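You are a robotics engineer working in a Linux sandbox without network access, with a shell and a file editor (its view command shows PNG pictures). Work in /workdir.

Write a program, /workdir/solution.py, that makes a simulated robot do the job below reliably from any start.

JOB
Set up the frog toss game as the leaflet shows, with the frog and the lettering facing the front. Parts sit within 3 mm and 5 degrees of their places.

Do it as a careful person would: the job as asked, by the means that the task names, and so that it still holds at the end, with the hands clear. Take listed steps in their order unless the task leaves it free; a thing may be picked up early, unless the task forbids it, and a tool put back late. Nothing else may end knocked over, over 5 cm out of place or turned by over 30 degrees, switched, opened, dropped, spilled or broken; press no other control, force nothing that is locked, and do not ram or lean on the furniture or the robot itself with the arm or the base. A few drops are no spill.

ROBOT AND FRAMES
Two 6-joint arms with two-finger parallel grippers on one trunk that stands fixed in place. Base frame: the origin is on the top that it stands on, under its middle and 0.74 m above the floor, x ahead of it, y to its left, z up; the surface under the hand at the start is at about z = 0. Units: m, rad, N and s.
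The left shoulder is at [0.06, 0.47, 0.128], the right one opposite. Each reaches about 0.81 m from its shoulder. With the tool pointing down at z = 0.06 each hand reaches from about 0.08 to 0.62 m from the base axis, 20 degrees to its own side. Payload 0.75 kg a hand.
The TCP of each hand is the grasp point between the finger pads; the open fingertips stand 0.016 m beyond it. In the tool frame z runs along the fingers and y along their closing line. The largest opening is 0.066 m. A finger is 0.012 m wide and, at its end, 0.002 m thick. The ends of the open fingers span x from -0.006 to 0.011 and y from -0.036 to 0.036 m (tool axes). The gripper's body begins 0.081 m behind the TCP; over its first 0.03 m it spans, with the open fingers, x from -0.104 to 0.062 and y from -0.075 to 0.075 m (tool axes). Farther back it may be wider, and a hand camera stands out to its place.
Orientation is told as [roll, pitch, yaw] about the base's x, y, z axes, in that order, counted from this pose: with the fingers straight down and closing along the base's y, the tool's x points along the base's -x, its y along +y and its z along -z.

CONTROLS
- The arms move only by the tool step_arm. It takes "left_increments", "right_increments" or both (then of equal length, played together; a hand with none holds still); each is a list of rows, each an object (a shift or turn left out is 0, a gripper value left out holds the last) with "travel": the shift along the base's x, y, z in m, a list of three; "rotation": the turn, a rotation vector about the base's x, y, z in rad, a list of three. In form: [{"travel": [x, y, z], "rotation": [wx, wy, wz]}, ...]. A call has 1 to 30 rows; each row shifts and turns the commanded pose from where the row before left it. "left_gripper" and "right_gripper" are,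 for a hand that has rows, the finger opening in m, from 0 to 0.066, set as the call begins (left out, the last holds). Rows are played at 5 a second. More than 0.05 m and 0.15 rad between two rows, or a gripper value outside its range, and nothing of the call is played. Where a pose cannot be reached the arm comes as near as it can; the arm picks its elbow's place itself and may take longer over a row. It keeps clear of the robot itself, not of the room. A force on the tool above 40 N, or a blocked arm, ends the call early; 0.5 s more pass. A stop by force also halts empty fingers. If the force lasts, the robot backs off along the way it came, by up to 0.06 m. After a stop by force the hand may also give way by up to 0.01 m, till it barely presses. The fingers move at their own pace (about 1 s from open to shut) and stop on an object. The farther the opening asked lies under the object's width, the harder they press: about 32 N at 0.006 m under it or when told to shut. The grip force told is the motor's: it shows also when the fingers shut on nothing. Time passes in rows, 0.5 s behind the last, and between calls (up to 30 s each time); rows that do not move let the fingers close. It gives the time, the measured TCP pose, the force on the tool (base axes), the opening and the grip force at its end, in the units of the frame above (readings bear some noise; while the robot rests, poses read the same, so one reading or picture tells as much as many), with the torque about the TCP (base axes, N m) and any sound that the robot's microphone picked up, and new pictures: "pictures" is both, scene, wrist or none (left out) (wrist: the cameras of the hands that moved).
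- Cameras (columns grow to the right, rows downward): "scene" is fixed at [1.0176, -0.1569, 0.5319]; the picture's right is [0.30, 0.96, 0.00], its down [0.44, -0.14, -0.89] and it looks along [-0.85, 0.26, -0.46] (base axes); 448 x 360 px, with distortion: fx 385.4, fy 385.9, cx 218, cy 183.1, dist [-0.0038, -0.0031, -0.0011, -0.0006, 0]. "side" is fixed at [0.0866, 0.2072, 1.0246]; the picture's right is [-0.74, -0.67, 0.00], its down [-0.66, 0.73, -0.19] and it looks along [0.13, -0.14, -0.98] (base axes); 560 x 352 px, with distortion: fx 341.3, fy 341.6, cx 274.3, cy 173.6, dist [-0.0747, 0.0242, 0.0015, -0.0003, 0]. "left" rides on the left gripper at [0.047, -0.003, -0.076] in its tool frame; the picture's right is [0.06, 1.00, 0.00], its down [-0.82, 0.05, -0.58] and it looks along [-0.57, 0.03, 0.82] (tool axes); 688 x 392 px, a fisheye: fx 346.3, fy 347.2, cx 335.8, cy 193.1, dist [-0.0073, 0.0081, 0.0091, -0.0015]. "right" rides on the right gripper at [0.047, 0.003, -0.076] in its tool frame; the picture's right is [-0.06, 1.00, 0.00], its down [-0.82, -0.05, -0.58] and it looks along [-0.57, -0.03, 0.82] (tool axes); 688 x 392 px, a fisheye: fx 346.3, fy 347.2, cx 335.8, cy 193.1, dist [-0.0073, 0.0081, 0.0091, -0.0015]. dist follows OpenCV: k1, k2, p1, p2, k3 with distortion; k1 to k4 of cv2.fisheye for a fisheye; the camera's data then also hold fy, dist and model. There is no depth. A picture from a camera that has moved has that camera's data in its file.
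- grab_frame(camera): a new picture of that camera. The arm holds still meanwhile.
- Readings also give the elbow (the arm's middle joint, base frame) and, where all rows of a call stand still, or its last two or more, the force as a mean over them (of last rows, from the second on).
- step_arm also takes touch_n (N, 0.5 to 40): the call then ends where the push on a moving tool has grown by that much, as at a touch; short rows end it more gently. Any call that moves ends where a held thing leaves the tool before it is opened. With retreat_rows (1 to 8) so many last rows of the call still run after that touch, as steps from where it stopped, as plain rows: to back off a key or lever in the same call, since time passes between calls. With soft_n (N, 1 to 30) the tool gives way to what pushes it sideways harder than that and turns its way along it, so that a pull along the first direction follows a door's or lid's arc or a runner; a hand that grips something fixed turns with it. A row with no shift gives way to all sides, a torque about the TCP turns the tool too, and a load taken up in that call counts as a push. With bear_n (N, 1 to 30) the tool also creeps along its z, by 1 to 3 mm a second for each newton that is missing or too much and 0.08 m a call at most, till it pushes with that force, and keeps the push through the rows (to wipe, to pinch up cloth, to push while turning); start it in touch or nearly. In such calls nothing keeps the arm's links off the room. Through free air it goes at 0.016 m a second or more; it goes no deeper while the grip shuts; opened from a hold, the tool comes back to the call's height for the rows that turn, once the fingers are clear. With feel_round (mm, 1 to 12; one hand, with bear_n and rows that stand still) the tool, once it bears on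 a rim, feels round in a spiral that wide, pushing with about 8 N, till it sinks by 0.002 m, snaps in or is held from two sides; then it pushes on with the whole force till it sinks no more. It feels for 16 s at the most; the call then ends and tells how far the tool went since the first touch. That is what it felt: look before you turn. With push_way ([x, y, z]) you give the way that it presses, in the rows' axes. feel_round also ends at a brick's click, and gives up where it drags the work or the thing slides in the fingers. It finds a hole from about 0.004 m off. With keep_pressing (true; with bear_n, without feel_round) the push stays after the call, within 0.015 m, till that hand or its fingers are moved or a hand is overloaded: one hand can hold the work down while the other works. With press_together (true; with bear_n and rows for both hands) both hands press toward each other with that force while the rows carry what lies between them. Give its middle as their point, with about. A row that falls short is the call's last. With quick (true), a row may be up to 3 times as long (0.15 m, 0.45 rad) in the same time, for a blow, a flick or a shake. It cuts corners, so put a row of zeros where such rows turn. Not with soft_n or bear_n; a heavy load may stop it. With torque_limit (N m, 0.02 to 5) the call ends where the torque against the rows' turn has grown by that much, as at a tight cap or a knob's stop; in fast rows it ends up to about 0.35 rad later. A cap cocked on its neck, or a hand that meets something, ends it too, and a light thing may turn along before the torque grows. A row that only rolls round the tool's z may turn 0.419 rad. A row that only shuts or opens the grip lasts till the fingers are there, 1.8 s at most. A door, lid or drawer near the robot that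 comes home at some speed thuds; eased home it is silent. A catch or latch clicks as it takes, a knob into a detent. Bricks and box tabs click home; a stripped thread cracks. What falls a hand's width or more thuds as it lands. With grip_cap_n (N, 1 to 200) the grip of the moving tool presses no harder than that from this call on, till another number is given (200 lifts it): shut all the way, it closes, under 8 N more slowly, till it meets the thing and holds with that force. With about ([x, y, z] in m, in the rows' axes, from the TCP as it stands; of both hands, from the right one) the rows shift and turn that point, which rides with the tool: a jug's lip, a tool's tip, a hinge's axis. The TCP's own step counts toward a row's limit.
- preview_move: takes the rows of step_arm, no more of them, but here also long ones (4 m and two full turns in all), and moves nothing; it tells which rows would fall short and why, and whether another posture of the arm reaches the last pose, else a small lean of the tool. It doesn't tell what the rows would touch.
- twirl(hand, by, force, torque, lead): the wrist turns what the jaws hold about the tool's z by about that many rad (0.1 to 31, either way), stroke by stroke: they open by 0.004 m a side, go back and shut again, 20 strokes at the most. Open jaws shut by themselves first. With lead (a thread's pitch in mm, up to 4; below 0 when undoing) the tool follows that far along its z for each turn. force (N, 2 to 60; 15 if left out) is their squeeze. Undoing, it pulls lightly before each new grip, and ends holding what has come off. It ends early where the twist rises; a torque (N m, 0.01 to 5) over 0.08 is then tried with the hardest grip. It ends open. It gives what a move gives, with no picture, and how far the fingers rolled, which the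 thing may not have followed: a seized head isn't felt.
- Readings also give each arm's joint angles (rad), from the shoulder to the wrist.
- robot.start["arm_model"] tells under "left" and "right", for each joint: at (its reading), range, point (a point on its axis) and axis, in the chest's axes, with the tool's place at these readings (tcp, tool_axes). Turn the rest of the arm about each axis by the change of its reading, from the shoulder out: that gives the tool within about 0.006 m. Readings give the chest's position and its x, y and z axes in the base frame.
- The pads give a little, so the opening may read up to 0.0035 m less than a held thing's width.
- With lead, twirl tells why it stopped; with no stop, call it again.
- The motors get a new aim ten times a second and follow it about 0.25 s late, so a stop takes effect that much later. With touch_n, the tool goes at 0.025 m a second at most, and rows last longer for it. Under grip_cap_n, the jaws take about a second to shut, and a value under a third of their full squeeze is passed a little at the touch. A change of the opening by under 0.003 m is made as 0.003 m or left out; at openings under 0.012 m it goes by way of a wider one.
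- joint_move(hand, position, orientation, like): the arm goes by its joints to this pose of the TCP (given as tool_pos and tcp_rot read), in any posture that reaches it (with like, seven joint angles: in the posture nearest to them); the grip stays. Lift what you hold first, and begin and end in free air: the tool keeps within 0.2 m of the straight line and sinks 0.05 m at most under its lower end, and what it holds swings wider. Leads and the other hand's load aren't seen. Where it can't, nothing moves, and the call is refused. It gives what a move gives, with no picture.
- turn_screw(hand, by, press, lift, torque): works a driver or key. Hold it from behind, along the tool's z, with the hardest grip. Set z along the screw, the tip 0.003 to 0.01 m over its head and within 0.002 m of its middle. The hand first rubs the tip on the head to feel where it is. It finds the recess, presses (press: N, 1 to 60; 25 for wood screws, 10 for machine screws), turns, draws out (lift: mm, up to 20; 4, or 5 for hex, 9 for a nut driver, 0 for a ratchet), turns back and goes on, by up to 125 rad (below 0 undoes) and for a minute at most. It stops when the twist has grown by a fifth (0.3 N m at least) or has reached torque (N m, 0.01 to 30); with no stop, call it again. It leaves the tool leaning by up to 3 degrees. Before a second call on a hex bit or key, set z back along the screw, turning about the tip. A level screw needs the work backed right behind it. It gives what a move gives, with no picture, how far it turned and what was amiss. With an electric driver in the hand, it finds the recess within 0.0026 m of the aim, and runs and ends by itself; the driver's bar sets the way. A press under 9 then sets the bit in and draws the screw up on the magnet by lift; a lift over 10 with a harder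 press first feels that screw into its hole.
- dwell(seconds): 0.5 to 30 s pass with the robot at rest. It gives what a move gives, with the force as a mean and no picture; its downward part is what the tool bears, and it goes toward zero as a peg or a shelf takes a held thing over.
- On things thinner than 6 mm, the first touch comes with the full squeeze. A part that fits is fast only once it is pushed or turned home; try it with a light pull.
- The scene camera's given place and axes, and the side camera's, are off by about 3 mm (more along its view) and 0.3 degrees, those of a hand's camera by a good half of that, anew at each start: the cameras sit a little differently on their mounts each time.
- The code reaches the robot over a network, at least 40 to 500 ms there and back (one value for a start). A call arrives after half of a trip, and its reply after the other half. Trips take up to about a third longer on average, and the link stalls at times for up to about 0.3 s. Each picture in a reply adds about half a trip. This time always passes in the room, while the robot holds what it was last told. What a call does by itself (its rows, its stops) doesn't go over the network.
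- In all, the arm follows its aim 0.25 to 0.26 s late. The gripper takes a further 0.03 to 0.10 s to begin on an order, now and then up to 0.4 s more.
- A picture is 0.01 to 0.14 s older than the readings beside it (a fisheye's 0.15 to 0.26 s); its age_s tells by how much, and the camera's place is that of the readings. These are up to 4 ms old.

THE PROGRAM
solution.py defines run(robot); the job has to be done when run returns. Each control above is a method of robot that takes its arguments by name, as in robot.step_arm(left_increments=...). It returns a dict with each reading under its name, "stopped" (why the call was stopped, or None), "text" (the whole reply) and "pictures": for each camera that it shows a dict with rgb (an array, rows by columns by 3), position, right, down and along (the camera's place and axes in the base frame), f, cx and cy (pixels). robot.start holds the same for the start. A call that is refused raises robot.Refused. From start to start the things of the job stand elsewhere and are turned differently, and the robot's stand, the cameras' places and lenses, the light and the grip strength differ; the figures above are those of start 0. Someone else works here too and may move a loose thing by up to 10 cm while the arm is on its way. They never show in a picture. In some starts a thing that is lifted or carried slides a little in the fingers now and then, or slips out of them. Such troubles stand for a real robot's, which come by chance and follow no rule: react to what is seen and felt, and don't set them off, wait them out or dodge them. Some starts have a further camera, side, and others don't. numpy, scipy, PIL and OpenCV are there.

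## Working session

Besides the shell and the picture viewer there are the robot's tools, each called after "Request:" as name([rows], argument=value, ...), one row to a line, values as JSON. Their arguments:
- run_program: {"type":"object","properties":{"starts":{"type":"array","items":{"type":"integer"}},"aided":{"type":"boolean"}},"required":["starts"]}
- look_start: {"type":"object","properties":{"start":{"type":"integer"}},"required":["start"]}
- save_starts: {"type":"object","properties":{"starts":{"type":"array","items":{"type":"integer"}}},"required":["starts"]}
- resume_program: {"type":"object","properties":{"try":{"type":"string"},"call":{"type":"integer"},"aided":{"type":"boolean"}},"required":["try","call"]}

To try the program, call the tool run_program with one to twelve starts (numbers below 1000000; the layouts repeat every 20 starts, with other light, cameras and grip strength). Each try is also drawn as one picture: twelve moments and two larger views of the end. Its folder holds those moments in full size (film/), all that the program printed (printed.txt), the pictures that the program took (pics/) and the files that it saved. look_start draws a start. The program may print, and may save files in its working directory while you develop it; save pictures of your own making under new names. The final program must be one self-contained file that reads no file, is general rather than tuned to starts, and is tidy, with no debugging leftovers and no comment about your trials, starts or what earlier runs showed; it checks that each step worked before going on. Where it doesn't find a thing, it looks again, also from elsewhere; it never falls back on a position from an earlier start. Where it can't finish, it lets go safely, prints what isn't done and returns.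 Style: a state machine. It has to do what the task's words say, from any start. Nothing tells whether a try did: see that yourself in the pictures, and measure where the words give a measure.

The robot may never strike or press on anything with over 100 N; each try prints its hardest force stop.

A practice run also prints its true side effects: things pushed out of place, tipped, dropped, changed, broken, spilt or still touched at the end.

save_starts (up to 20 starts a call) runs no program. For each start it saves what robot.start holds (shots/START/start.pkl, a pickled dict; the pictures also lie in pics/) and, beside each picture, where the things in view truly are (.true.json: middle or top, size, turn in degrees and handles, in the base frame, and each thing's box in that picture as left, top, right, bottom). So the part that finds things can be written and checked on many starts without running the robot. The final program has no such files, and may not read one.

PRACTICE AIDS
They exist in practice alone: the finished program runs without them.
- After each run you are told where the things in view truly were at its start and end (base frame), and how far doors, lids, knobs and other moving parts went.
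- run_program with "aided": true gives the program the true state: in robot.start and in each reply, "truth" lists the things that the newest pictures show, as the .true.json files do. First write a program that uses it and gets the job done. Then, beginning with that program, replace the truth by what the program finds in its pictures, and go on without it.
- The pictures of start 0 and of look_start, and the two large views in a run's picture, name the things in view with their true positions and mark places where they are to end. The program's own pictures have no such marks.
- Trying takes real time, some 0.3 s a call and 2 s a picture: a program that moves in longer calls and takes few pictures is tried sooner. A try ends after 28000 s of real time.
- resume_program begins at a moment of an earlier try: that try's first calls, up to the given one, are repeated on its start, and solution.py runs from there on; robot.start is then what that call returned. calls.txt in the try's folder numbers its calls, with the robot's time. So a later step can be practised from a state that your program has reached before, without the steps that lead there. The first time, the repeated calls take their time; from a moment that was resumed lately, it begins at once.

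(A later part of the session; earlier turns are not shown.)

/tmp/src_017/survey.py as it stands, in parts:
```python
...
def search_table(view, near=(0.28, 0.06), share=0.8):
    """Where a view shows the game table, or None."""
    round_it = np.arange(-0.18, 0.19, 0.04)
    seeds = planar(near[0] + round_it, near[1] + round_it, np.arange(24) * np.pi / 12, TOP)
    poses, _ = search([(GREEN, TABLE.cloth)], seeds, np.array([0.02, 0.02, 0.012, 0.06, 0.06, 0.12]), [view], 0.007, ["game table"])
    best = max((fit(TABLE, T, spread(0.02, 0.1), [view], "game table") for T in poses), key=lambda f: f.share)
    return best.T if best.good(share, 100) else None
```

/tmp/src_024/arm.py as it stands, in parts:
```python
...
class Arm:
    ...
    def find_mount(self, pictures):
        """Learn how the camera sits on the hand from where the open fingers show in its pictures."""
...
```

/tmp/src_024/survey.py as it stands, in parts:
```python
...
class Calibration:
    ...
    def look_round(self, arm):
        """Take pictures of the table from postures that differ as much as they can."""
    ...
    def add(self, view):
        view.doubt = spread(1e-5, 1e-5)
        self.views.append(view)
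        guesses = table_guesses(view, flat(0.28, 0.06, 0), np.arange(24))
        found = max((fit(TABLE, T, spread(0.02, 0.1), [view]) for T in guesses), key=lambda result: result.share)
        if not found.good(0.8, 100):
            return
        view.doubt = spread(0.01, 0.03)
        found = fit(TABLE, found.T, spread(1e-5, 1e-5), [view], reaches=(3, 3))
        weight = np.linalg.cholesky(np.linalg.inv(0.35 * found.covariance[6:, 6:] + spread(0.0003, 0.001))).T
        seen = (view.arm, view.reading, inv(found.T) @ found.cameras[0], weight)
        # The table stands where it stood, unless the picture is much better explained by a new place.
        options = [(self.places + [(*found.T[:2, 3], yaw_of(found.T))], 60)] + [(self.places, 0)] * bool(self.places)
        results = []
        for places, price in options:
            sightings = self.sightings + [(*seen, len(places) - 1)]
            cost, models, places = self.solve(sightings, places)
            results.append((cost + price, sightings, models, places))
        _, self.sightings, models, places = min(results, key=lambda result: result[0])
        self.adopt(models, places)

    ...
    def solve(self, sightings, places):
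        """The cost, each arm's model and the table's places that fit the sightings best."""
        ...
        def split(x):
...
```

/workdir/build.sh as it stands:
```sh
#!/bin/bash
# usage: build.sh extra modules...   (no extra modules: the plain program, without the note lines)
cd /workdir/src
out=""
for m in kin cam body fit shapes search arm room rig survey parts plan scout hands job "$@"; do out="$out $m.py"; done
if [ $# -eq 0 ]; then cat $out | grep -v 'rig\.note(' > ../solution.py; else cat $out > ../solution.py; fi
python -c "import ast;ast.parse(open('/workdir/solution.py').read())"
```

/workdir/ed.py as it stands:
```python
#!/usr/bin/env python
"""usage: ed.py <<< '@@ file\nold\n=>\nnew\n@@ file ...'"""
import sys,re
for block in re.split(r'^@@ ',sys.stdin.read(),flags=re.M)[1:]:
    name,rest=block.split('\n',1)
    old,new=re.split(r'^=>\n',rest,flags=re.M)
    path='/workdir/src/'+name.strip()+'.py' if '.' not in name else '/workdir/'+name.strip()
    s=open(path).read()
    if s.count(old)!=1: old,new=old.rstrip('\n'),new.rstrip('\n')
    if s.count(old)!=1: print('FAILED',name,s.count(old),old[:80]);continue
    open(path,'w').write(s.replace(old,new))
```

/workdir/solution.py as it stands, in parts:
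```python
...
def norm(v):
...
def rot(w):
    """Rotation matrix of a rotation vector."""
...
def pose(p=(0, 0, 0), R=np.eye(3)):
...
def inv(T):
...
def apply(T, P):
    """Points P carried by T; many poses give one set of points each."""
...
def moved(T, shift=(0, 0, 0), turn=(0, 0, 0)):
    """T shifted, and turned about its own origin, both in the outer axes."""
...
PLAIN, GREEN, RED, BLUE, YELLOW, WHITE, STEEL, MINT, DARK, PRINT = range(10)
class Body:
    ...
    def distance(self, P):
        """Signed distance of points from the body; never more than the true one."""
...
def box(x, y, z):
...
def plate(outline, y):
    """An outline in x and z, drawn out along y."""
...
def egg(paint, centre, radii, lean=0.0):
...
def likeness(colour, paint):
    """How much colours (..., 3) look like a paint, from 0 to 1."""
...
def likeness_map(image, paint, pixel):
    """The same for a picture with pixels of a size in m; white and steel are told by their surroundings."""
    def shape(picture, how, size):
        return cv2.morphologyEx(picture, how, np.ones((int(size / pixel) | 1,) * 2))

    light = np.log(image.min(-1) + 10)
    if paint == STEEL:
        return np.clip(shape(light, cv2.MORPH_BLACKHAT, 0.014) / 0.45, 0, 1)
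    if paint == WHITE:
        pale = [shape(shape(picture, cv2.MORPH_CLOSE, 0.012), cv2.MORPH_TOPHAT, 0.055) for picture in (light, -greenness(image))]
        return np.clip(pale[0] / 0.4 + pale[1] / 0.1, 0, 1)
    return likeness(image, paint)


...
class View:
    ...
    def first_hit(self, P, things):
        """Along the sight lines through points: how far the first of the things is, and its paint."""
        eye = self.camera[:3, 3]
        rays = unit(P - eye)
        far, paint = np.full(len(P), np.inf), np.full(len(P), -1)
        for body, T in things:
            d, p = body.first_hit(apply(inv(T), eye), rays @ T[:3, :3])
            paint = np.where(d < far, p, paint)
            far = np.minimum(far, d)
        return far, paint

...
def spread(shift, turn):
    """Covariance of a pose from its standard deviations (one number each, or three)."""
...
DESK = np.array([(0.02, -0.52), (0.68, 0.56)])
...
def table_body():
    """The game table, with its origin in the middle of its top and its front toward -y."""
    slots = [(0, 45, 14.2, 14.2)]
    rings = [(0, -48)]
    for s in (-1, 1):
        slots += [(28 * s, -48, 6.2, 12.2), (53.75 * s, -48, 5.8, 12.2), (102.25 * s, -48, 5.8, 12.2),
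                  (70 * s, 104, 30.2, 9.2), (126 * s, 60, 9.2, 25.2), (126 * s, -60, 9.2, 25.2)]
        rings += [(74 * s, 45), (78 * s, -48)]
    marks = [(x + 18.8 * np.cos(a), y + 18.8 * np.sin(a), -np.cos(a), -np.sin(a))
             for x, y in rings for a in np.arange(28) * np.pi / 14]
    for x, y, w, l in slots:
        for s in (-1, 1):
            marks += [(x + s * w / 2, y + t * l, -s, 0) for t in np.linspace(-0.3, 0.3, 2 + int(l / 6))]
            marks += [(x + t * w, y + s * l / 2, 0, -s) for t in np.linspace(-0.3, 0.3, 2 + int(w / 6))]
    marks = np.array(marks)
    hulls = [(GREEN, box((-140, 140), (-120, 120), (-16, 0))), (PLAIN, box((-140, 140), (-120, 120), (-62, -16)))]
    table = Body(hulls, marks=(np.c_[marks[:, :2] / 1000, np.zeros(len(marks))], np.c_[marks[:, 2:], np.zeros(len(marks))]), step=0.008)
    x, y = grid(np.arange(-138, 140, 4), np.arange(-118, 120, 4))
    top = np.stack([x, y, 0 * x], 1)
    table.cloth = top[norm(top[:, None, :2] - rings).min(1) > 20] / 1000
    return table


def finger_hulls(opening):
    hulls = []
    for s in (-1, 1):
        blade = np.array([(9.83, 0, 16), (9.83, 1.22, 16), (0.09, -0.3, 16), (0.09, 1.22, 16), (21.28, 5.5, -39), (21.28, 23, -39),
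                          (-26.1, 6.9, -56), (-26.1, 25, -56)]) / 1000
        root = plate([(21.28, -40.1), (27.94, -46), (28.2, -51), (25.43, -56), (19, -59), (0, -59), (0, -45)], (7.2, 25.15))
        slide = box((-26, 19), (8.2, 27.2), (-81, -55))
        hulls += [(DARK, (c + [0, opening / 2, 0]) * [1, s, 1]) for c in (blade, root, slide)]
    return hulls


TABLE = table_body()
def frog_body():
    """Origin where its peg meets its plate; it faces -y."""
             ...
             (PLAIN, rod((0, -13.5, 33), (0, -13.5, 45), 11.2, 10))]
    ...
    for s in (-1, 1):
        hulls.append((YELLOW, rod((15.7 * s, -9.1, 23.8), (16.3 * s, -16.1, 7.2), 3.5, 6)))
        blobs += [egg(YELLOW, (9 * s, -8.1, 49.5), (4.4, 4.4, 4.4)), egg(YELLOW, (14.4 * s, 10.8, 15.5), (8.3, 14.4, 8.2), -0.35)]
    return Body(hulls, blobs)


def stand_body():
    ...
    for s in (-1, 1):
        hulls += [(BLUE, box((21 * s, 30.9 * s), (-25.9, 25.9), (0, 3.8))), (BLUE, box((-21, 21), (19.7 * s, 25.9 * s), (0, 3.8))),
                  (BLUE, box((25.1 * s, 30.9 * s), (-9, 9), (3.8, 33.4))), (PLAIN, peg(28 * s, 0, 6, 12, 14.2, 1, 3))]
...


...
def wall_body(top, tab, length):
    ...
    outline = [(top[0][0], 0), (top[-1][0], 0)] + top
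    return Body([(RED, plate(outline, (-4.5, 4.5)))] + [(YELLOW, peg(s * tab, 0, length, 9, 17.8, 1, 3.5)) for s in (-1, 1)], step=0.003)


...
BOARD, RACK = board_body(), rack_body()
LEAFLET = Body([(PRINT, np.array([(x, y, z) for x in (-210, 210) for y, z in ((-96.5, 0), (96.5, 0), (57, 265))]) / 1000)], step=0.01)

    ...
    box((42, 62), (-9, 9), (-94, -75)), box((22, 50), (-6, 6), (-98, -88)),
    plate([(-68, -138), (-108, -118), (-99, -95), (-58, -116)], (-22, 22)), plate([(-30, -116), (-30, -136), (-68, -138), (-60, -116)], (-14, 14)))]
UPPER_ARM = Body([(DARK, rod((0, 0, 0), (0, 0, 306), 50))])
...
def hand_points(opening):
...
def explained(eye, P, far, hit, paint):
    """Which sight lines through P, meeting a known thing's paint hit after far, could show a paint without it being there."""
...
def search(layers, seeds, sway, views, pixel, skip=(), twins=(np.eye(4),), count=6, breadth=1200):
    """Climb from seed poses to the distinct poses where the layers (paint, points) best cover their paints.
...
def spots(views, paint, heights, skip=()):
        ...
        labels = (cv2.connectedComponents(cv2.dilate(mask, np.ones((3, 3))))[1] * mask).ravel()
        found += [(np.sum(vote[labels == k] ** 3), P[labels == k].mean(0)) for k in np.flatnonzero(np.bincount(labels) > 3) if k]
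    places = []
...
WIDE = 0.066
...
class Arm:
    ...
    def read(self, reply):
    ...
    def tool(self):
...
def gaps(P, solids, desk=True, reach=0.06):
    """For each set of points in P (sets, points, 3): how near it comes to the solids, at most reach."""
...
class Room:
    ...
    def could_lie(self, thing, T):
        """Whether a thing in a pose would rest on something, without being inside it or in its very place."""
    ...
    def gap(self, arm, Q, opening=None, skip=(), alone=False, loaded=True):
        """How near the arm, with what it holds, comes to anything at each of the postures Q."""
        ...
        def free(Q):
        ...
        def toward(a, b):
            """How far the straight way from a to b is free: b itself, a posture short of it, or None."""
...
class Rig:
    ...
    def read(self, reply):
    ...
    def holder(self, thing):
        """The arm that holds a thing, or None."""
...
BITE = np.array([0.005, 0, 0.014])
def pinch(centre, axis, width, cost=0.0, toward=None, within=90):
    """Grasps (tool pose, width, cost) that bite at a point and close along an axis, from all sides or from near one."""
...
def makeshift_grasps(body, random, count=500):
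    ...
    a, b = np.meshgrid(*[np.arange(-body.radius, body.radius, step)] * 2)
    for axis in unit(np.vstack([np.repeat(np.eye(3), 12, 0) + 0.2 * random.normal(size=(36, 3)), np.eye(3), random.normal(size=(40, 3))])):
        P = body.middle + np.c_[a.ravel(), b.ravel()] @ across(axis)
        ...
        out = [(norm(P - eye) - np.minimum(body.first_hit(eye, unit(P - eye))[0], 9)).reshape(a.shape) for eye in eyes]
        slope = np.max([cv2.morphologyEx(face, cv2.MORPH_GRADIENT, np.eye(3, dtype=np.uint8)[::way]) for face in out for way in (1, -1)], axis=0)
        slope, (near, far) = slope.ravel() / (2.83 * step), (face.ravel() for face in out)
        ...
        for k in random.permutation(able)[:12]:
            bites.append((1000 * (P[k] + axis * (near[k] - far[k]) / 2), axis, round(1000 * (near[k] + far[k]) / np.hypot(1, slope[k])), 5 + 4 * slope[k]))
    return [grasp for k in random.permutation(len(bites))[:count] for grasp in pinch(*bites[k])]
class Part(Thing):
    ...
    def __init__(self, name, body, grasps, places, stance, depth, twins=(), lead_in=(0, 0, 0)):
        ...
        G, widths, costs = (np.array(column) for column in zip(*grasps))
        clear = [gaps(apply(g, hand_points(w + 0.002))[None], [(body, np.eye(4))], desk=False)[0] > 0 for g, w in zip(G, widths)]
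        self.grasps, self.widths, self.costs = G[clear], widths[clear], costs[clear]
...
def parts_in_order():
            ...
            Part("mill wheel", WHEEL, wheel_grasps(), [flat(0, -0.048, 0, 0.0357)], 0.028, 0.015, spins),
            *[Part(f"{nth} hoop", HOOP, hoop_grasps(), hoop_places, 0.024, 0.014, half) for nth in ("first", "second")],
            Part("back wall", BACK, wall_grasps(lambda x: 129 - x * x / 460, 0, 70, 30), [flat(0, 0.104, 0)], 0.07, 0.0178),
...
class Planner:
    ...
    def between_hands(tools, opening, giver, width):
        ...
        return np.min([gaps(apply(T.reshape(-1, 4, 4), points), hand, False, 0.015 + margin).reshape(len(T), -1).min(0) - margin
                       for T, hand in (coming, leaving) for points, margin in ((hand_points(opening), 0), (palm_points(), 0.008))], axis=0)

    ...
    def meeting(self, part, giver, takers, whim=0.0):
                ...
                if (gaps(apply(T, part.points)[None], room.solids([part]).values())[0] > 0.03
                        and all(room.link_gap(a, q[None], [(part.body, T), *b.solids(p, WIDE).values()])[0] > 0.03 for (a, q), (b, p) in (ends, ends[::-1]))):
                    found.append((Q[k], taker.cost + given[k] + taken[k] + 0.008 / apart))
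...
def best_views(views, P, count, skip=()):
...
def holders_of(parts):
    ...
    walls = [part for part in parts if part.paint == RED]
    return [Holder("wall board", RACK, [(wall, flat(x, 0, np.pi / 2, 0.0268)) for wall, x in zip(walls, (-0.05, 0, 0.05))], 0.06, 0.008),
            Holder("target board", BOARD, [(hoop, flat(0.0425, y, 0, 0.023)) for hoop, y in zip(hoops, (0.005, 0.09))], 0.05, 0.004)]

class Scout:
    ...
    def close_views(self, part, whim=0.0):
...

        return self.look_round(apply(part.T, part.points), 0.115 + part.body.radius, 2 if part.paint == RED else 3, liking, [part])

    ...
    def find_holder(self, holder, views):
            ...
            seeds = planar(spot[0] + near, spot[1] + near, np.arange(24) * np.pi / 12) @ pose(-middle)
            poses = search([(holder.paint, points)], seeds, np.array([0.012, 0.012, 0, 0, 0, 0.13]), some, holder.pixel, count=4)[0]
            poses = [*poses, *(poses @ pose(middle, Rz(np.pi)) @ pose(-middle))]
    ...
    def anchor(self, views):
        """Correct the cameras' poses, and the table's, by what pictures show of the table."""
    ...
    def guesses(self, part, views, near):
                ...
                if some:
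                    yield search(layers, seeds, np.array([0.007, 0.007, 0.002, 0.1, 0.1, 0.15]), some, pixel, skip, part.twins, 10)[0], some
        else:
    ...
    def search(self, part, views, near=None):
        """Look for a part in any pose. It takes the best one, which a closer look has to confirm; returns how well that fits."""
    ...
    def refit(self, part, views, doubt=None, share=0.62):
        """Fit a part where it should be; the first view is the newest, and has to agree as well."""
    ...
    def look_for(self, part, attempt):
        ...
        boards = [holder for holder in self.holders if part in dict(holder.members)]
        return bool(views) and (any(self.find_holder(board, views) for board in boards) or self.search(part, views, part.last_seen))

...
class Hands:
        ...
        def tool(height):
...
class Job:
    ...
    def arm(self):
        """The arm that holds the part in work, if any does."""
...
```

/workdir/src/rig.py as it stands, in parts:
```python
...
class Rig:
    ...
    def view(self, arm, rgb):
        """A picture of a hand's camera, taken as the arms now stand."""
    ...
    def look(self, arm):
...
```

```bash
cd /workdir && cp -r src /tmp/src_027 && cp solution.py /tmp/plain_027.py && cat > wrap.py <<'E'
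# break given lines before a marker, aligning with the innermost open bracket; the AST must stay the same
import ast,sys
cuts={'fit':{37:' for picture in',56:None},
'shapes':{25:' step=0.008',35:' (21.28, 5.5',54:' egg(YELLOW, (14.4',62:' (BLUE, box((-21',78:None,88:' step=0.003',112:' step=0.01',132:' plate([(-30, -116)'},
'search':{113:' for k in np.flat'},'room':{70:' for body, T in'},
'parts':{72:' np.eye(3), random',76:' for face in out',80:' round(1000 * (near',97:' for g, w in zip',120:' for nth in'},
'plan':{39:' for points, margin',182:' for (a, q), (b, p)'},
'scout':{42:' 0.06, 0.008',43:' 0.05, 0.004',106:' 2 if part.paint',146:' some, holder.pixel',148:' key=lambda f',221:' some, pixel, skip',240:' key=lambda result',293:' or self.search('},
'hands':{113:' liking, [part]'}}
for m,cs in cuts.items():
    p=f'src/{m}.py';s=open(p).read();L=s.split('\n')
    for n,mark in sorted(cs.items(),reverse=True):
        if not mark: continue
        l=L[n-1];k=l.index(mark);st=[]
        for i,c in enumerate(l[:k]):
            if c in '([{': st.append(i+1)
            elif c in ')]}' and st: st.pop()
        ind=st[-1] if st else len(l)-len(l.lstrip())
        L[n-1:n]=[l[:k],' '*ind+l[k+1:]]
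    t='\n'.join(L);assert ast.dump(ast.parse(s))==ast.dump(ast.parse(t)),m
    open(p,'w').write(t)
E
python wrap.py && ./ed.py <<'E'
@@ fit
        inside, outside = (np.maximum(likeness(c, BLUE), 0.7 * np.clip((c[..., 2] - 205) / 25, 0, 1) * (c[..., 2] > c[..., 0] - 6))
                           for c in (inside, outside))
        change = np.maximum(0.4 * change, 1.5 * (inside - outside))
=>
        both = np.array([inside, outside])
        glare = np.clip((both[..., 2] - 205) / 25, 0, 1) * (both[..., 2] > both[..., 0] - 6)
        inside, outside = np.maximum(likeness(both, BLUE), 0.7 * glare)
        change = np.maximum(0.4 * change, 1.5 * (inside - outside))
@@ shapes
    hulls = [(YELLOW, plate([(r * np.cos(a), 15.9 + r * np.sin(a)) for r in (20.1, 28) for a in np.radians([k, k + 30])], (-7, 7)))
             for k in range(0, 180, 30)]
=>
    arcs = [np.radians([k, k + 30]) for k in range(0, 180, 30)]
    hulls = [(YELLOW, plate([(r * np.cos(a), 15.9 + r * np.sin(a)) for r in (20.1, 28) for a in arc], (-7, 7))) for arc in arcs]
@@ search
        self.evidence[cv2.dilate(np.uint8(explained(eye, P, far, paints, paint)).reshape(n, n), np.ones((3, 3))).ravel() > 0] = 0
=>
        known = np.uint8(explained(eye, P, far, paints, paint)).reshape(n, n)
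        self.evidence[cv2.dilate(known, np.ones((3, 3))).ravel() > 0] = 0
@@ search
            on_desk = np.all((landing > DESK[0]) & (landing < DESK[1]), 1)
            free[free] = (far > norm(Q - eye)) & ~explained(eye, Q, far, hit, paint) & (hit != RED) & (on_desk | np.isfinite(far))
=>
            on_desk = np.all((landing > DESK[0]) & (landing < DESK[1]), 1) | np.isfinite(far)
            free[free] = (far > norm(Q - eye)) & ~explained(eye, Q, far, hit, paint) & (hit != RED) & on_desk
@@ rig
            if arm.load and (f"{arm.side} hand): the held thing left" in trouble or arm.opening < min(0.001, arm.width - 0.004)):
=>
            told = f"{arm.side} hand): the held thing left" in trouble
            if arm.load and (told or arm.opening < min(0.001, arm.width - 0.004)):
@@ survey
        return change[:6], moved(arm.drawn_base, change[6:9], change[9:12]), pose(change[12:15], rot(change[15:])) @ self.mounts[arm]
=>
        mount = pose(change[12:15], rot(change[15:])) @ self.mounts[arm]
        return change[:6], moved(arm.drawn_base, change[6:9], change[9:12]), mount
@@ parts
        grasps += pinch(R @ (0, 0, 7), R @ Y, 27.5, 0, -R @ Z, 60) + pinch(blade @ (0, 0, 12), blade @ Y, 1.8, 0.8, -blade @ Z, 45)
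=>
        grasps += pinch(R @ (0, 0, 7), R @ Y, 27.5, 0, -R @ Z, 60)
        grasps += pinch(blade @ (0, 0, 12), blade @ Y, 1.8, 0.8, -blade @ Z, 45)
@@ parts
        grasps += pinch((24 * s, 0, 9), X, 8, 1) + pinch((24 * s, 0, 8), Y, 14, 0.8) + pinch((16.4 * s, 0, 32.3), (s, 0, 1), 7.6, 1.2)
=>
        grasps += pinch((24 * s, 0, 9), X, 8, 1) + pinch((24 * s, 0, 8), Y, 14, 0.8)
        grasps += pinch((16.4 * s, 0, 32.3), (s, 0, 1), 7.6, 1.2)
@@ plan
                points = hand_points(opening)
                round_it = gaps(apply(stops[:4, some].reshape(-1, 4, 4), points), obstacles, reach=0.012).reshape(4, -1).min(0)
                itself = gaps(apply(stops[:4, some].reshape(-1, 4, 4), points), [(part.body, T)], False, 0.012).reshape(4, -1).min(0)
=>
                points = apply(stops[:4, some].reshape(-1, 4, 4), hand_points(opening))
                round_it = gaps(points, obstacles, reach=0.012).reshape(4, -1).min(0)
                itself = gaps(points, [(part.body, T)], False, 0.012).reshape(4, -1).min(0)
@@ plan
        part.grasps, part.widths, part.costs = np.r_[part.grasps, G[best]], np.r_[part.widths, widths[best]], np.r_[part.costs, costs[best]]
=>
        part.grasps = np.r_[part.grasps, G[best]]
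        part.widths, part.costs = np.r_[part.widths, widths[best]], np.r_[part.costs, costs[best]]
@@ plan
            if len(best):
                for choice, postures in ((giver, Q), (taker, P)):
                    best = best[room.gap(choice.arm, postures[best], WIDE, [part], alone=True, loaded=False) > 0.03] if len(best) else best
=>
            for choice, postures in ((giver, Q), (taker, P)):
                if len(best):
                    best = best[room.gap(choice.arm, postures[best], WIDE, [part], alone=True, loaded=False) > 0.03]
@@ scout
        """Look for a part in any pose. It takes the best one, which a closer look has to confirm; returns how well that fits."""
=>
        """Give a part the best pose found anywhere, which a closer look has to confirm; returns how well that fits."""
@@ scout
                if part.body.distance(apply(inv(result.T) @ arm.tool, BITE[None])) < 0.008 if arm else self.room.could_lie(part, result.T):
                    found.append(result)
=>
                in_hand = arm and part.body.distance(apply(inv(result.T) @ arm.tool, BITE[None])) < 0.008
                if in_hand or not arm and self.room.could_lie(part, result.T):
                    found.append(result)
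@@ scout
            if views and not self.rig.holder(part) and self.table.body.distance(apply(inv(self.table.T), [seen * [1, 1, 0]])) < 0.01:
=>
            at_table = TABLE.distance(apply(inv(self.table.T), [seen * [1, 1, 0]])) < 0.01
            if views and at_table and not self.rig.holder(part):
@@ hands
            return norm(np.cross(toward, own)) - 1.5 * np.abs(toward[:, 2] - 0.6) - np.abs(np.abs(toward @ T[:3, 1]) - 0.65) + toward @ lean
=>
            askew = 1.5 * np.abs(toward[:, 2] - 0.6) + np.abs(np.abs(toward @ T[:3, 1]) - 0.65)
            return norm(np.cross(toward, own)) - askew + toward @ lean
@@ hands
        run_up = arm.solve(moved(tool(part.depth + 0.01), self.table.T[:3, :3] @ part.lead_in / 3)) - arm.solve(tool(part.depth + 0.004))
=>
        aside = self.table.T[:3, :3] @ part.lead_in / 3
        run_up = arm.solve(moved(tool(part.depth + 0.01), aside)) - arm.solve(tool(part.depth + 0.004))
@@ job
        views = self.scout.anchor(self.scout.look_round(points, 0.25, 3, lambda toward: 2 * np.minimum(toward[:, 2], 0.75) + 0.5 * toward @ front, self.parts))
=>

        def liking(toward):
            return 2 * np.minimum(toward[:, 2], 0.75) + 0.5 * toward @ front

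        views = self.scout.anchor(self.scout.look_round(points, 0.25, 3, liking, self.parts))
@@ job
            if self.scout.refit(part, best_views(views, apply(part.T, part.points), 3, [part.name]) or views, spread(0.002, 0.03), 0.52):
=>
            some = best_views(views, apply(part.T, part.points), 3, [part.name])
            if self.scout.refit(part, some or views, spread(0.002, 0.03), 0.52):
E
./build.sh; awk 'length>128' solution.py | wc -l; diff <(cat /tmp/plain_027.py) solution.py | grep '^>' | grep -E '^> {40,}' | cut -c1-140; cat src/survey.py | sed -n 1,70p
```

```text
0


# ---------------------------------------------------------------- calibrating the arms on the game table

class Calibration:
    """Finds, from pictures of the table, its place and how each arm differs from its drawing."""

    PICTURES = 6
    # How far off these may be: the joints' readings, the shoulder's pose, the camera's pose on the hand.
    LEEWAY = np.repeat([0.03, 0.003, 0.0045, 0.0004, 0.002], [6, 3, 3, 3, 3])

    def __init__(self, rig):
        self.rig, self.table = rig, rig.room.things["game table"]
        self.sightings, self.places, self.views = [], [], []
        self.mounts = {}

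    def run(self):
        rig = self.rig
        first = {arm: rig.robot.start["pictures"][arm.side]["rgb"] for arm in rig.arms}
        for arm in rig.arms:
            arm.find_mount([first[arm]])
            self.mounts[arm] = arm.mount
        self.add(rig.view(rig.arms[0], first[rig.arms[0]]))
        for arm in rig.arms:
            rig.take_aim(arm)
        for arm in rig.arms:
            rig.park(rig.room.other(arm))
            self.look_round(arm)
        for view in self.views:
            view.camera, view.doubt = view.arm.at(view.reading + view.arm.offset) @ view.arm.mount, spread(0.001, 0.004)
        return self.views

    def look_round(self, arm):
        """Take pictures of the table from postures that differ as much as they can."""
        pictures, used = [], [arm.q]

        def liking(toward, Q):
            novelty = norm((Q[:, None] - used) * [2, 1.5, 1.5, 1, 1, 0.5]).min(1)
            return 0.6 * np.minimum(novelty, 2) + 0.8 * np.minimum(toward[:, 2], 0.8)

        for _ in range(2 * self.PICTURES):
            T = flat(0.3, 0.05, 0, TOP) if self.table.T is None else self.table.T
            points = apply(T, TABLE.cloth[::53] + 0.003 * UP)
            view = self.rig.observe(arm, points, (0.26, 0.32), liking)
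            if view is None:
                break
            pictures.append(view.rgb)
            used.append(arm.q)
            self.add(view)
            if sum(s[0] is arm for s in self.sightings) >= self.PICTURES:
                arm.mount = self.mounts[arm]
                arm.find_mount(pictures)
                self.mounts[arm] = arm.mount
                self.adopt(*self.solve(self.sightings, self.places)[1:])
                return
        raise Trouble(f"the {arm.side} hand did not get to see the game table")

    def add(self, view):
        view.doubt = spread(1e-5, 1e-5)
        self.views.append(view)
        guesses = table_guesses(view, flat(0.28, 0.06, 0), np.arange(24))
        found = max((fit(TABLE, T, spread(0.02, 0.1), [view]) for T in guesses), key=lambda result: result.share)
        if not found.good(0.8, 100):
            return
        view.doubt = spread(0.01, 0.03)
        found = fit(TABLE, found.T, spread(1e-5, 1e-5), [view], reaches=(3, 3))
        weight = np.linalg.cholesky(np.linalg.inv(0.35 * found.covariance[6:, 6:] + spread(0.0003, 0.001))).T
        seen = (view.arm, view.reading, inv(found.T) @ found.cameras[0], weight)
        # The table stands where it stood, unless the picture is much better explained by a new place.
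        options = [(self.places + [(*found.T[:2, 3], yaw_of(found.T))], 60)] + [(self.places, 0)] * bool(self.places)
```

```bash
cd /workdir && ./ed.py <<'E'
@@ survey
        first = {arm: rig.robot.start["pictures"][arm.side]["rgb"] for arm in rig.arms}
        for arm in rig.arms:
            arm.find_mount([first[arm]])
            self.mounts[arm] = arm.mount
        self.add(rig.view(rig.arms[0], first[rig.arms[0]]))
=>
        for arm in rig.arms:
            arm.find_mount([rig.look(arm).rgb])
            self.mounts[arm] = arm.mount
        self.add(rig.look(rig.arms[0]))
E
./build.sh x_dev
```

```text
(no output)
```

Request:
run_program(starts=[200,201,202,203,204,205,206,207,208,209,210,211], aided=true)

```text
start 200: the program ran to its end; ended at 813 s after 395 calls; force stops 0; side effects: none; picture: runs/028_start200/film.png
truly, at the start (base frame, m): game table middle [0.277, 0.105, 0.031], turned -74.0 degrees; back wall middle [0.32, 0.41, 0.083], turned 0.0 degrees; side wall middle [0.317, 0.36, 0.062], turned 0.0 degrees; side wall middle [0.317, 0.31, 0.062], turned 0.0 degrees; brass frog middle [0.451, -0.199, 0.024], turned 91.0 degrees; hoop middle [0.34, -0.277, 0.038], turned -98.0 degrees; hoop middle [0.256, -0.265, 0.038], turned -98.0 degrees; mill stand middle [0.253, -0.149, 0.037], turned 110.0 degrees; mill wheel middle [0.168, -0.209, 0.023], turned -145.0 degrees; target board middle [0.257, -0.222, 0.015], turned -98.0 degrees; frog game leaflet middle [0.604, 0.072, 0.133], turned -95.0 degrees; wall board middle [0.32, 0.36, 0.021], turned -90.0 degrees
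truly, at the end (base frame, m): game table middle [0.277, 0.105, 0.031], turned -74.0 degrees; back wall middle [0.377, 0.134, 0.118], turned -74.0 degrees; side wall middle [0.309, -0.017, 0.097], turned 16.0 degrees; side wall middle [0.239, 0.225, 0.097], turned 16.0 degrees; brass frog middle [0.318, 0.117, 0.08], turned -73.0 degrees; hoop middle [0.253, 0.017, 0.077], turned -74.0 degrees; hoop middle [0.209, 0.166, 0.077], turned 106.0 degrees; mill stand middle [0.231, 0.091, 0.078], turned 106.0 degrees; mill wheel middle [0.23, 0.092, 0.098], turned 16.0 degrees; wall board middle [0.32, 0.36, 0.021], turned -90.0 degrees; target board middle [0.26, -0.22, 0.015], turned -99.0 degrees
Trouble: no free way for the right hand
Trouble: the first hoop slipped out of the right hand
The frog toss game is set up.
time 813 cpu 82 calls 395 pictures 182

start 201: the program ran to its end; ended at 776 s after 326 calls; force stops 0; side effects: none; picture: runs/028_start201/film.png
truly, at the start (base frame, m): game table middle [0.329, 0.01, 0.031], turned -84.0 degrees; back wall middle [0.382, 0.314, 0.083], turned -3.0 degrees; side wall middle [0.376, 0.264, 0.062], turned -3.0 degrees; side wall middle [0.373, 0.214, 0.062], turned -3.0 degrees; brass frog middle [0.51, -0.185, 0.021], turned -149.0 degrees; hoop middle [0.44, -0.336, 0.038], turned -89.0 degrees; hoop middle [0.355, -0.338, 0.038], turned -89.0 degrees; mill stand middle [0.27, -0.198, 0.034], turned -88.0 degrees; mill wheel middle [0.259, -0.297, 0.023], turned 124.0 degrees; target board middle [0.349, -0.295, 0.015], turned -89.0 degrees; wall board middle [0.379, 0.264, 0.021], turned -93.0 degrees; frog game leaflet middle [0.65, 0.009, 0.133], turned -92.0 degrees
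truly, at the end (base frame, m): game table middle [0.329, 0.01, 0.031], turned -84.0 degrees; back wall middle [0.433, 0.021, 0.118], turned -84.0 degrees; side wall middle [0.34, -0.115, 0.097], turned 6.0 degrees; side wall middle [0.313, 0.135, 0.097], turned 6.0 degrees; brass frog middle [0.372, 0.015, 0.08], turned -84.0 degrees; hoop middle [0.29, -0.072, 0.077], turned -84.0 degrees; hoop middle [0.274, 0.083, 0.077], turned -84.0 degrees; mill stand middle [0.281, 0.005, 0.078], turned -84.0 degrees; mill wheel middle [0.281, 0.005, 0.098], turned 6.0 degrees; target board middle [0.349, -0.295, 0.015], turned -89.0 degrees; wall board middle [0.379, 0.264, 0.021], turned -93.0 degrees
The frog toss game is set up.
time 776 cpu 59 calls 326 pictures 158

start 202: the program ran to its end; ended at 1173 s after 458 calls; force stops 0; side effects: none; picture: runs/028_start202/film.png
truly, at the start (base frame, m): game table middle [0.233, 0.064, 0.031], turned 2.0 degrees; back wall middle [0.276, 0.355, 0.083], turned 3.0 degrees; side wall middle [0.276, 0.305, 0.062], turned 3.0 degrees; side wall middle [0.278, 0.255, 0.062], turned 3.0 degrees; brass frog middle [0.348, -0.093, 0.022], turned -1.0 degrees; hoop middle [0.327, -0.278, 0.038], turned -80.0 degrees; hoop middle [0.244, -0.292, 0.038], turned -80.0 degrees; mill stand middle [0.226, -0.101, 0.02], turned 161.0 degrees; mill wheel middle [0.143, -0.266, 0.023], turned 133.0 degrees; frog game leaflet middle [0.559, 0.141, 0.133], turned -93.0 degrees; target board middle [0.231, -0.251, 0.015], turned -80.0 degrees; wall board middle [0.279, 0.306, 0.021], turned -87.0 degrees
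truly, at the end (base frame, m): game table middle [0.233, 0.064, 0.031], turned 2.0 degrees; back wall middle [0.229, 0.168, 0.118], turned 2.0 degrees; side wall middle [0.107, 0.056, 0.097], turned 92.0 degrees; side wall middle [0.359, 0.066, 0.097], turned 93.0 degrees; brass frog middle [0.231, 0.108, 0.08], turned 3.0 degrees; hoop middle [0.157, 0.013, 0.077], turned -178.0 degrees; hoop middle [0.312, 0.019, 0.077], turned 2.0 degrees; mill stand middle [0.235, 0.016, 0.078], turned -178.0 degrees; mill wheel middle [0.236, 0.016, 0.098], turned 92.0 degrees; wall board middle [0.279, 0.306, 0.021], turned -87.0 degrees; target board middle [0.231, -0.251, 0.015], turned -80.0 degrees
Trouble: the first hoop slipped out of the right hand
Trouble: the second hoop slipped out of the right hand
The frog toss game is set up.
time 1173 cpu 107 calls 458 pictures 196

start 203: the program ran to its end; ended at 902 s after 406 calls; force stops 0; side effects: none; picture: runs/028_start203/film.png
truly, at the start (base frame, m): game table middle [0.33, 0.042, 0.031], turned -91.0 degrees; back wall middle [0.372, 0.364, 0.083], turned -6.0 degrees; side wall middle [0.364, 0.314, 0.062], turned -6.0 degrees; side wall middle [0.359, 0.264, 0.062], turned -6.0 degrees; brass frog middle [0.421, -0.144, 0.036], turned 175.0 degrees; hoop middle [0.411, -0.282, 0.038], turned -95.0 degrees; hoop middle [0.326, -0.274, 0.038], turned -95.0 degrees; mill stand middle [0.328, -0.189, 0.041], turned -95.0 degrees; mill wheel middle [0.235, -0.224, 0.023], turned 157.0 degrees; target board middle [0.325, -0.231, 0.015], turned -95.0 degrees; wall board middle [0.367, 0.314, 0.021], turned -96.0 degrees; frog game leaflet middle [0.659, 0.072, 0.133], turned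 -87.0 degrees
truly, at the end (base frame, m): game table middle [0.378, 0.066, 0.031], turned -91.0 degrees; back wall middle [0.483, 0.065, 0.118], turned -91.0 degrees; side wall middle [0.373, -0.059, 0.097], turned -1.0 degrees; side wall middle [0.378, 0.192, 0.097], turned -1.0 degrees; brass frog middle [0.421, 0.065, 0.08], turned -91.0 degrees; hoop middle [0.329, -0.011, 0.077], turned -91.0 degrees; hoop middle [0.332, 0.145, 0.077], turned 89.0 degrees; mill stand middle [0.331, 0.067, 0.078], turned 89.0 degrees; mill wheel middle [0.33, 0.067, 0.098], turned -1.0 degrees; wall board middle [0.367, 0.314, 0.021], turned -96.0 degrees; target board middle [0.325, -0.231, 0.015], turned -95.0 degrees
Trouble: the game table is no longer where it was
The frog toss game is set up.
time 902 cpu 65 calls 406 pictures 187

start 204: the program ran to its end; ended at 839 s after 399 calls; force stops 0; side effects: none; picture: runs/028_start204/film.png
truly, at the start (base frame, m): game table middle [0.34, 0.013, 0.031], turned 93.0 degrees; back wall middle [0.37, 0.31, 0.083], turned 0.0 degrees; side wall middle [0.367, 0.26, 0.062], turned 0.0 degrees; side wall middle [0.367, 0.21, 0.062], turned 0.0 degrees; brass frog middle [0.532, -0.252, 0.021], turned 139.0 degrees; hoop middle [0.443, -0.326, 0.038], turned -89.0 degrees; hoop middle [0.358, -0.328, 0.038], turned -89.0 degrees; mill stand middle [0.376, -0.16, 0.02], turned -177.0 degrees; mill wheel middle [0.263, -0.287, 0.023], turned 118.0 degrees; wall board middle [0.37, 0.26, 0.021], turned -90.0 degrees; target board middle [0.353, -0.285, 0.015], turned -89.0 degrees; frog game leaflet middle [0.658, 0.015, 0.133], turned -87.0 degrees
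truly, at the end (base frame, m): game table middle [0.34, 0.013, 0.031], turned 93.0 degrees; back wall middle [0.236, 0.008, 0.118], turned 93.0 degrees; side wall middle [0.35, -0.112, 0.097], turned -177.0 degrees; side wall middle [0.337, 0.139, 0.097], turned -177.0 degrees; brass frog middle [0.297, 0.011, 0.08], turned 94.0 degrees; hoop middle [0.392, -0.062, 0.077], turned -87.0 degrees; hoop middle [0.384, 0.094, 0.077], turned 93.0 degrees; mill stand middle [0.388, 0.015, 0.078], turned -87.0 degrees; mill wheel middle [0.388, 0.015, 0.098], turned 3.0 degrees; target board middle [0.352, -0.285, 0.015], turned -89.0 degrees; wall board middle [0.37, 0.26, 0.021], turned -90.0 degrees
Trouble: no free way for the right hand
The frog toss game is set up.
time 838 cpu 71 calls 399 pictures 173

start 205: the program ran to its end; ended at 750 s after 338 calls; force stops 0; side effects: none; picture: runs/028_start205/film.png
truly, at the start (base frame, m): game table middle [0.358, 0.109, 0.031], turned -89.0 degrees; back wall middle [0.371, 0.411, 0.083], turned 5.0 degrees; side wall middle [0.372, 0.361, 0.062], turned 5.0 degrees; side wall middle [0.377, 0.311, 0.062], turned 5.0 degrees; brass frog middle [0.508, -0.093, 0.021], turned -152.0 degrees; hoop middle [0.454, -0.263, 0.038], turned -94.0 degrees; hoop middle [0.37, -0.257, 0.038], turned -94.0 degrees; mill stand middle [0.371, -0.172, 0.041], turned -94.0 degrees; mill wheel middle [0.278, -0.207, 0.023], turned 161.0 degrees; target board middle [0.368, -0.214, 0.015], turned -94.0 degrees; wall board middle [0.375, 0.361, 0.021], turned -85.0 degrees; frog game leaflet middle [0.665, 0.11, 0.133], turned -93.0 degrees
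truly, at the end (base frame, m): game table middle [0.358, 0.109, 0.031], turned -89.0 degrees; back wall middle [0.463, 0.111, 0.118], turned -89.0 degrees; side wall middle [0.359, -0.017, 0.097], turned 2.0 degrees; side wall middle [0.352, 0.235, 0.097], turned 1.0 degrees; brass frog middle [0.401, 0.109, 0.08], turned -89.0 degrees; hoop middle [0.312, 0.03, 0.077], turned 91.0 degrees; hoop middle [0.308, 0.186, 0.077], turned -89.0 degrees; mill stand middle [0.311, 0.108, 0.078], turned -89.0 degrees; mill wheel middle [0.311, 0.108, 0.098], turned -179.0 degrees; wall board middle [0.375, 0.361, 0.021], turned -85.0 degrees; target board middle [0.367, -0.214, 0.015], turned -94.0 degrees
The frog toss game is set up.
time 750 cpu 56 calls 338 pictures 164

start 206: the program ran to its end; ended at 679 s after 324 calls; force stops 0; side effects: none; picture: runs/028_start206/film.png
truly, at the start (base frame, m): game table middle [0.249, 0.064, 0.031], turned -3.0 degrees; back wall middle [0.28, 0.36, 0.083], turned 6.0 degrees; side wall middle [0.282, 0.31, 0.062], turned 6.0 degrees; side wall middle [0.287, 0.26, 0.062], turned 6.0 degrees; brass frog middle [0.329, -0.198, 0.047], turned -86.0 degrees; hoop middle [0.338, -0.283, 0.038], turned -86.0 degrees; hoop middle [0.253, -0.289, 0.038], turned -86.0 degrees; mill stand middle [0.166, -0.136, 0.034], turned -80.0 degrees; mill wheel middle [0.155, -0.254, 0.023], turned -128.0 degrees; target board middle [0.245, -0.247, 0.015], turned -86.0 degrees; frog game leaflet middle [0.559, 0.08, 0.133], turned -87.0 degrees; wall board middle [0.285, 0.31, 0.021], turned -84.0 degrees
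truly, at the end (base frame, m): game table middle [0.249, 0.064, 0.031], turned -3.0 degrees; back wall middle [0.255, 0.169, 0.118], turned -3.0 degrees; side wall middle [0.123, 0.068, 0.097], turned 87.0 degrees; side wall middle [0.375, 0.055, 0.097], turned 87.0 degrees; brass frog middle [0.251, 0.107, 0.08], turned -3.0 degrees; hoop middle [0.324, 0.012, 0.077], turned -3.0 degrees; hoop middle [0.169, 0.021, 0.077], turned -4.0 degrees; mill stand middle [0.247, 0.016, 0.078], turned -3.0 degrees; mill wheel middle [0.248, 0.016, 0.098], turned -93.0 degrees; wall board middle [0.285, 0.311, 0.021], turned -84.0 degrees; target board middle [0.244, -0.248, 0.015], turned -86.0 degrees
The frog toss game is set up.
time 679 cpu 73 calls 324 pictures 165

start 207: the program ran to its end; ended at 755 s after 373 calls; force stops 0; side effects: none; picture: runs/028_start207/film.png
truly, at the start (base frame, m): game table middle [0.32, 0.088, 0.031], turned 173.0 degrees; back wall middle [0.366, 0.395, 0.083], turned 12.0 degrees; side wall middle [0.374, 0.346, 0.062], turned 12.0 degrees; side wall middle [0.384, 0.297, 0.062], turned 12.0 degrees; brass frog middle [0.471, -0.073, 0.021], turned 82.0 degrees; hoop middle [0.42, -0.244, 0.038], turned -96.0 degrees; hoop middle [0.336, -0.234, 0.038], turned -96.0 degrees; mill stand middle [0.331, -0.123, 0.036], turned -88.0 degrees; mill wheel middle [0.246, -0.182, 0.023], turned 129.0 degrees; target board middle [0.335, -0.191, 0.015], turned -96.0 degrees; wall board middle [0.377, 0.347, 0.021], turned -78.0 degrees; frog game leaflet middle [0.656, 0.052, 0.133], turned -91.0 degrees
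truly, at the end (base frame, m): game table middle [0.32, 0.088, 0.031], turned 173.0 degrees; back wall middle [0.307, -0.015, 0.118], turned 173.0 degrees; side wall middle [0.195, 0.107, 0.097], turned -97.0 degrees; side wall middle [0.445, 0.076, 0.097], turned -97.0 degrees; brass frog middle [0.314, 0.045, 0.08], turned 173.0 degrees; hoop middle [0.403, 0.127, 0.077], turned -7.0 degrees; hoop middle [0.248, 0.145, 0.077], turned -7.0 degrees; mill stand middle [0.325, 0.136, 0.078], turned 174.0 degrees; mill wheel middle [0.325, 0.136, 0.098], turned 84.0 degrees; wall board middle [0.377, 0.347, 0.021], turned -78.0 degrees; target board middle [0.334, -0.185, 0.015], turned -96.0 degrees
Trouble: the first hoop slipped out of the left hand
The frog toss game is set up.
time 755 cpu 72 calls 373 pictures 171

start 208: the program ran to its end; ended at 682 s after 320 calls; force stops 0; side effects: none; picture: runs/028_start208/film.png
truly, at the start (base frame, m): game table middle [0.327, 0.121, 0.031], turned -90.0 degrees; back wall middle [0.361, 0.413, 0.083], turned 3.0 degrees; side wall middle [0.36, 0.362, 0.062], turned 3.0 degrees; side wall middle [0.362, 0.313, 0.062], turned 3.0 degrees; brass frog middle [0.448, -0.187, 0.047], turned -102.0 degrees; hoop middle [0.433, -0.27, 0.038], turned -102.0 degrees; hoop middle [0.349, -0.253, 0.038], turned -102.0 degrees; mill stand middle [0.342, -0.086, 0.028], turned 147.0 degrees; mill wheel middle [0.265, -0.192, 0.023], turned -149.0 degrees; target board middle [0.353, -0.21, 0.015], turned -102.0 degrees; wall board middle [0.363, 0.363, 0.021], turned -87.0 degrees; frog game leaflet middle [0.652, 0.121, 0.133], turned -84.0 degrees
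truly, at the end (base frame, m): game table middle [0.327, 0.121, 0.031], turned -90.0 degrees; back wall middle [0.432, 0.121, 0.118], turned -90.0 degrees; side wall middle [0.323, -0.005, 0.097], turned 0.0 degrees; side wall middle [0.325, 0.248, 0.097], turned 0.0 degrees; brass frog middle [0.37, 0.121, 0.08], turned -90.0 degrees; hoop middle [0.279, 0.043, 0.077], turned -90.0 degrees; hoop middle [0.279, 0.2, 0.077], turned -90.0 degrees; mill stand middle [0.28, 0.121, 0.078], turned -90.0 degrees; mill wheel middle [0.279, 0.122, 0.098], turned 0.0 degrees; wall board middle [0.363, 0.363, 0.021], turned -87.0 degrees; target board middle [0.352, -0.21, 0.015], turned -102.0 degrees
The frog toss game is set up.
time 681 cpu 48 calls 320 pictures 157

start 209: the program ran to its end; ended at 863 s after 380 calls; force stops 0; side effects: none; picture: runs/028_start209/film.png
truly, at the start (base frame, m): game table middle [0.207, 0.049, 0.031], turned -80.0 degrees; back wall middle [0.274, 0.352, 0.083], turned -1.0 degrees; side wall middle [0.27, 0.302, 0.062], turned -1.0 degrees; side wall middle [0.269, 0.252, 0.062], turned -1.0 degrees; brass frog middle [0.352, -0.227, 0.047], turned -93.0 degrees; hoop middle [0.349, -0.312, 0.038], turned -93.0 degrees; hoop middle [0.264, -0.307, 0.038], turned -93.0 degrees; mill stand middle [0.264, -0.222, 0.041], turned -93.0 degrees; mill wheel middle [0.172, -0.258, 0.023], turned -137.0 degrees; target board middle [0.262, -0.264, 0.015], turned -93.0 degrees; frog game leaflet middle [0.574, 0.001, 0.133], turned -89.0 degrees; wall board middle [0.273, 0.302, 0.021], turned -91.0 degrees
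truly, at the end (base frame, m): game table middle [0.207, 0.049, 0.031], turned -80.0 degrees; back wall middle [0.309, 0.067, 0.118], turned -80.0 degrees; side wall middle [0.225, -0.075, 0.097], turned 10.0 degrees; side wall middle [0.182, 0.173, 0.097], turned 10.0 degrees; brass frog middle [0.249, 0.057, 0.08], turned -81.0 degrees; hoop middle [0.173, -0.035, 0.077], turned -80.0 degrees; hoop middle [0.146, 0.118, 0.077], turned -80.0 degrees; mill stand middle [0.159, 0.041, 0.078], turned 100.0 degrees; mill wheel middle [0.16, 0.04, 0.098], turned -170.0 degrees; wall board middle [0.273, 0.302, 0.021], turned -91.0 degrees; target board middle [0.26, -0.265, 0.015], turned -94.0 degrees
Trouble: the second side wall is not seen in the hand
Trouble: the second side wall is not seen in the hand
Trouble: there is no way to take the second side wall
Trouble: there is no way to take the second side wall
Trouble: there is no way to take the second side wall
The frog toss game is set up.
time 863 cpu 115 calls 380 pictures 176

start 210: the program ran to its end; ended at 671 s after 337 calls; force stops 0; side effects: none; picture: runs/028_start210/film.png
truly, at the start (base frame, m): game table middle [0.35, 0.048, 0.031], turned -85.0 degrees; back wall middle [0.311, 0.349, 0.083], turned -2.0 degrees; side wall middle [0.307, 0.299, 0.062], turned -2.0 degrees; side wall middle [0.305, 0.249, 0.062], turned -2.0 degrees; brass frog middle [0.443, -0.155, 0.036], turned -94.0 degrees; hoop middle [0.405, -0.296, 0.038], turned -88.0 degrees; hoop middle [0.32, -0.299, 0.038], turned -88.0 degrees; mill stand middle [0.267, -0.129, 0.02], turned -1.0 degrees; mill wheel middle [0.224, -0.26, 0.023], turned 120.0 degrees; target board middle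 [0.313, -0.256, 0.015], turned -88.0 degrees; wall board middle [0.31, 0.299, 0.021], turned -92.0 degrees; frog game leaflet middle [0.613, 0.032, 0.133], turned -90.0 degrees
truly, at the end (base frame, m): game table middle [0.35, 0.048, 0.031], turned -85.0 degrees; back wall middle [0.453, 0.058, 0.118], turned -85.0 degrees; side wall middle [0.359, -0.078, 0.097], turned 5.0 degrees; side wall middle [0.335, 0.174, 0.097], turned 5.0 degrees; brass frog middle [0.393, 0.053, 0.08], turned -85.0 degrees; hoop middle [0.31, -0.034, 0.077], turned -85.0 degrees; hoop middle [0.295, 0.121, 0.077], turned 95.0 degrees; mill stand middle [0.302, 0.043, 0.078], turned -85.0 degrees; mill wheel middle [0.302, 0.045, 0.098], turned 6.0 degrees; wall board middle [0.31, 0.299, 0.021], turned -92.0 degrees; target board middle [0.313, -0.256, 0.015], turned -88.0 degrees
The frog toss game is set up.
time 671 cpu 59 calls 337 pictures 162

start 211: the program ran to its end; ended at 791 s after 352 calls; force stops 0; side effects: none; picture: runs/028_start211/film.png
truly, at the start (base frame, m): game table middle [0.375, 0.031, 0.031], turned -70.0 degrees; back wall middle [0.362, 0.363, 0.083], turned -5.0 degrees; side wall middle [0.355, 0.314, 0.062], turned -5.0 degrees; side wall middle [0.351, 0.264, 0.062], turned -5.0 degrees; brass frog middle [0.532, -0.244, 0.024], turned 76.0 degrees; hoop middle [0.438, -0.308, 0.038], turned -92.0 degrees; hoop middle [0.353, -0.306, 0.038], turned -92.0 degrees; mill stand middle [0.35, -0.22, 0.041], turned -92.0 degrees; mill wheel middle [0.259, -0.26, 0.023], turned 163.0 degrees; target board middle [0.349, -0.262, 0.015], turned -92.0 degrees; wall board middle [0.358, 0.313, 0.021], turned -95.0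 degrees; frog game leaflet middle [0.665, 0.101, 0.133], turned -92.0 degrees
truly, at the end (base frame, m): game table middle [0.375, 0.031, 0.031], turned -70.0 degrees; back wall middle [0.473, 0.067, 0.118], turned -70.0 degrees; side wall middle [0.415, -0.088, 0.097], turned 20.0 degrees; side wall middle [0.329, 0.149, 0.097], turned 20.0 degrees; brass frog middle [0.415, 0.046, 0.08], turned -70.0 degrees; hoop middle [0.356, -0.058, 0.077], turned -71.0 degrees; hoop middle [0.303, 0.088, 0.077], turned -70.0 degrees; mill stand middle [0.33, 0.015, 0.078], turned 110.0 degrees; mill wheel middle [0.33, 0.015, 0.098], turned 20.0 degrees; wall board middle [0.358, 0.314, 0.021], turned -95.0 degrees; target board middle [0.349, -0.262, 0.015], turned -92.0 degrees
Trouble: no free way for the right hand
The frog toss game is set up.
time 791 cpu 57 calls 352 pictures 167
```

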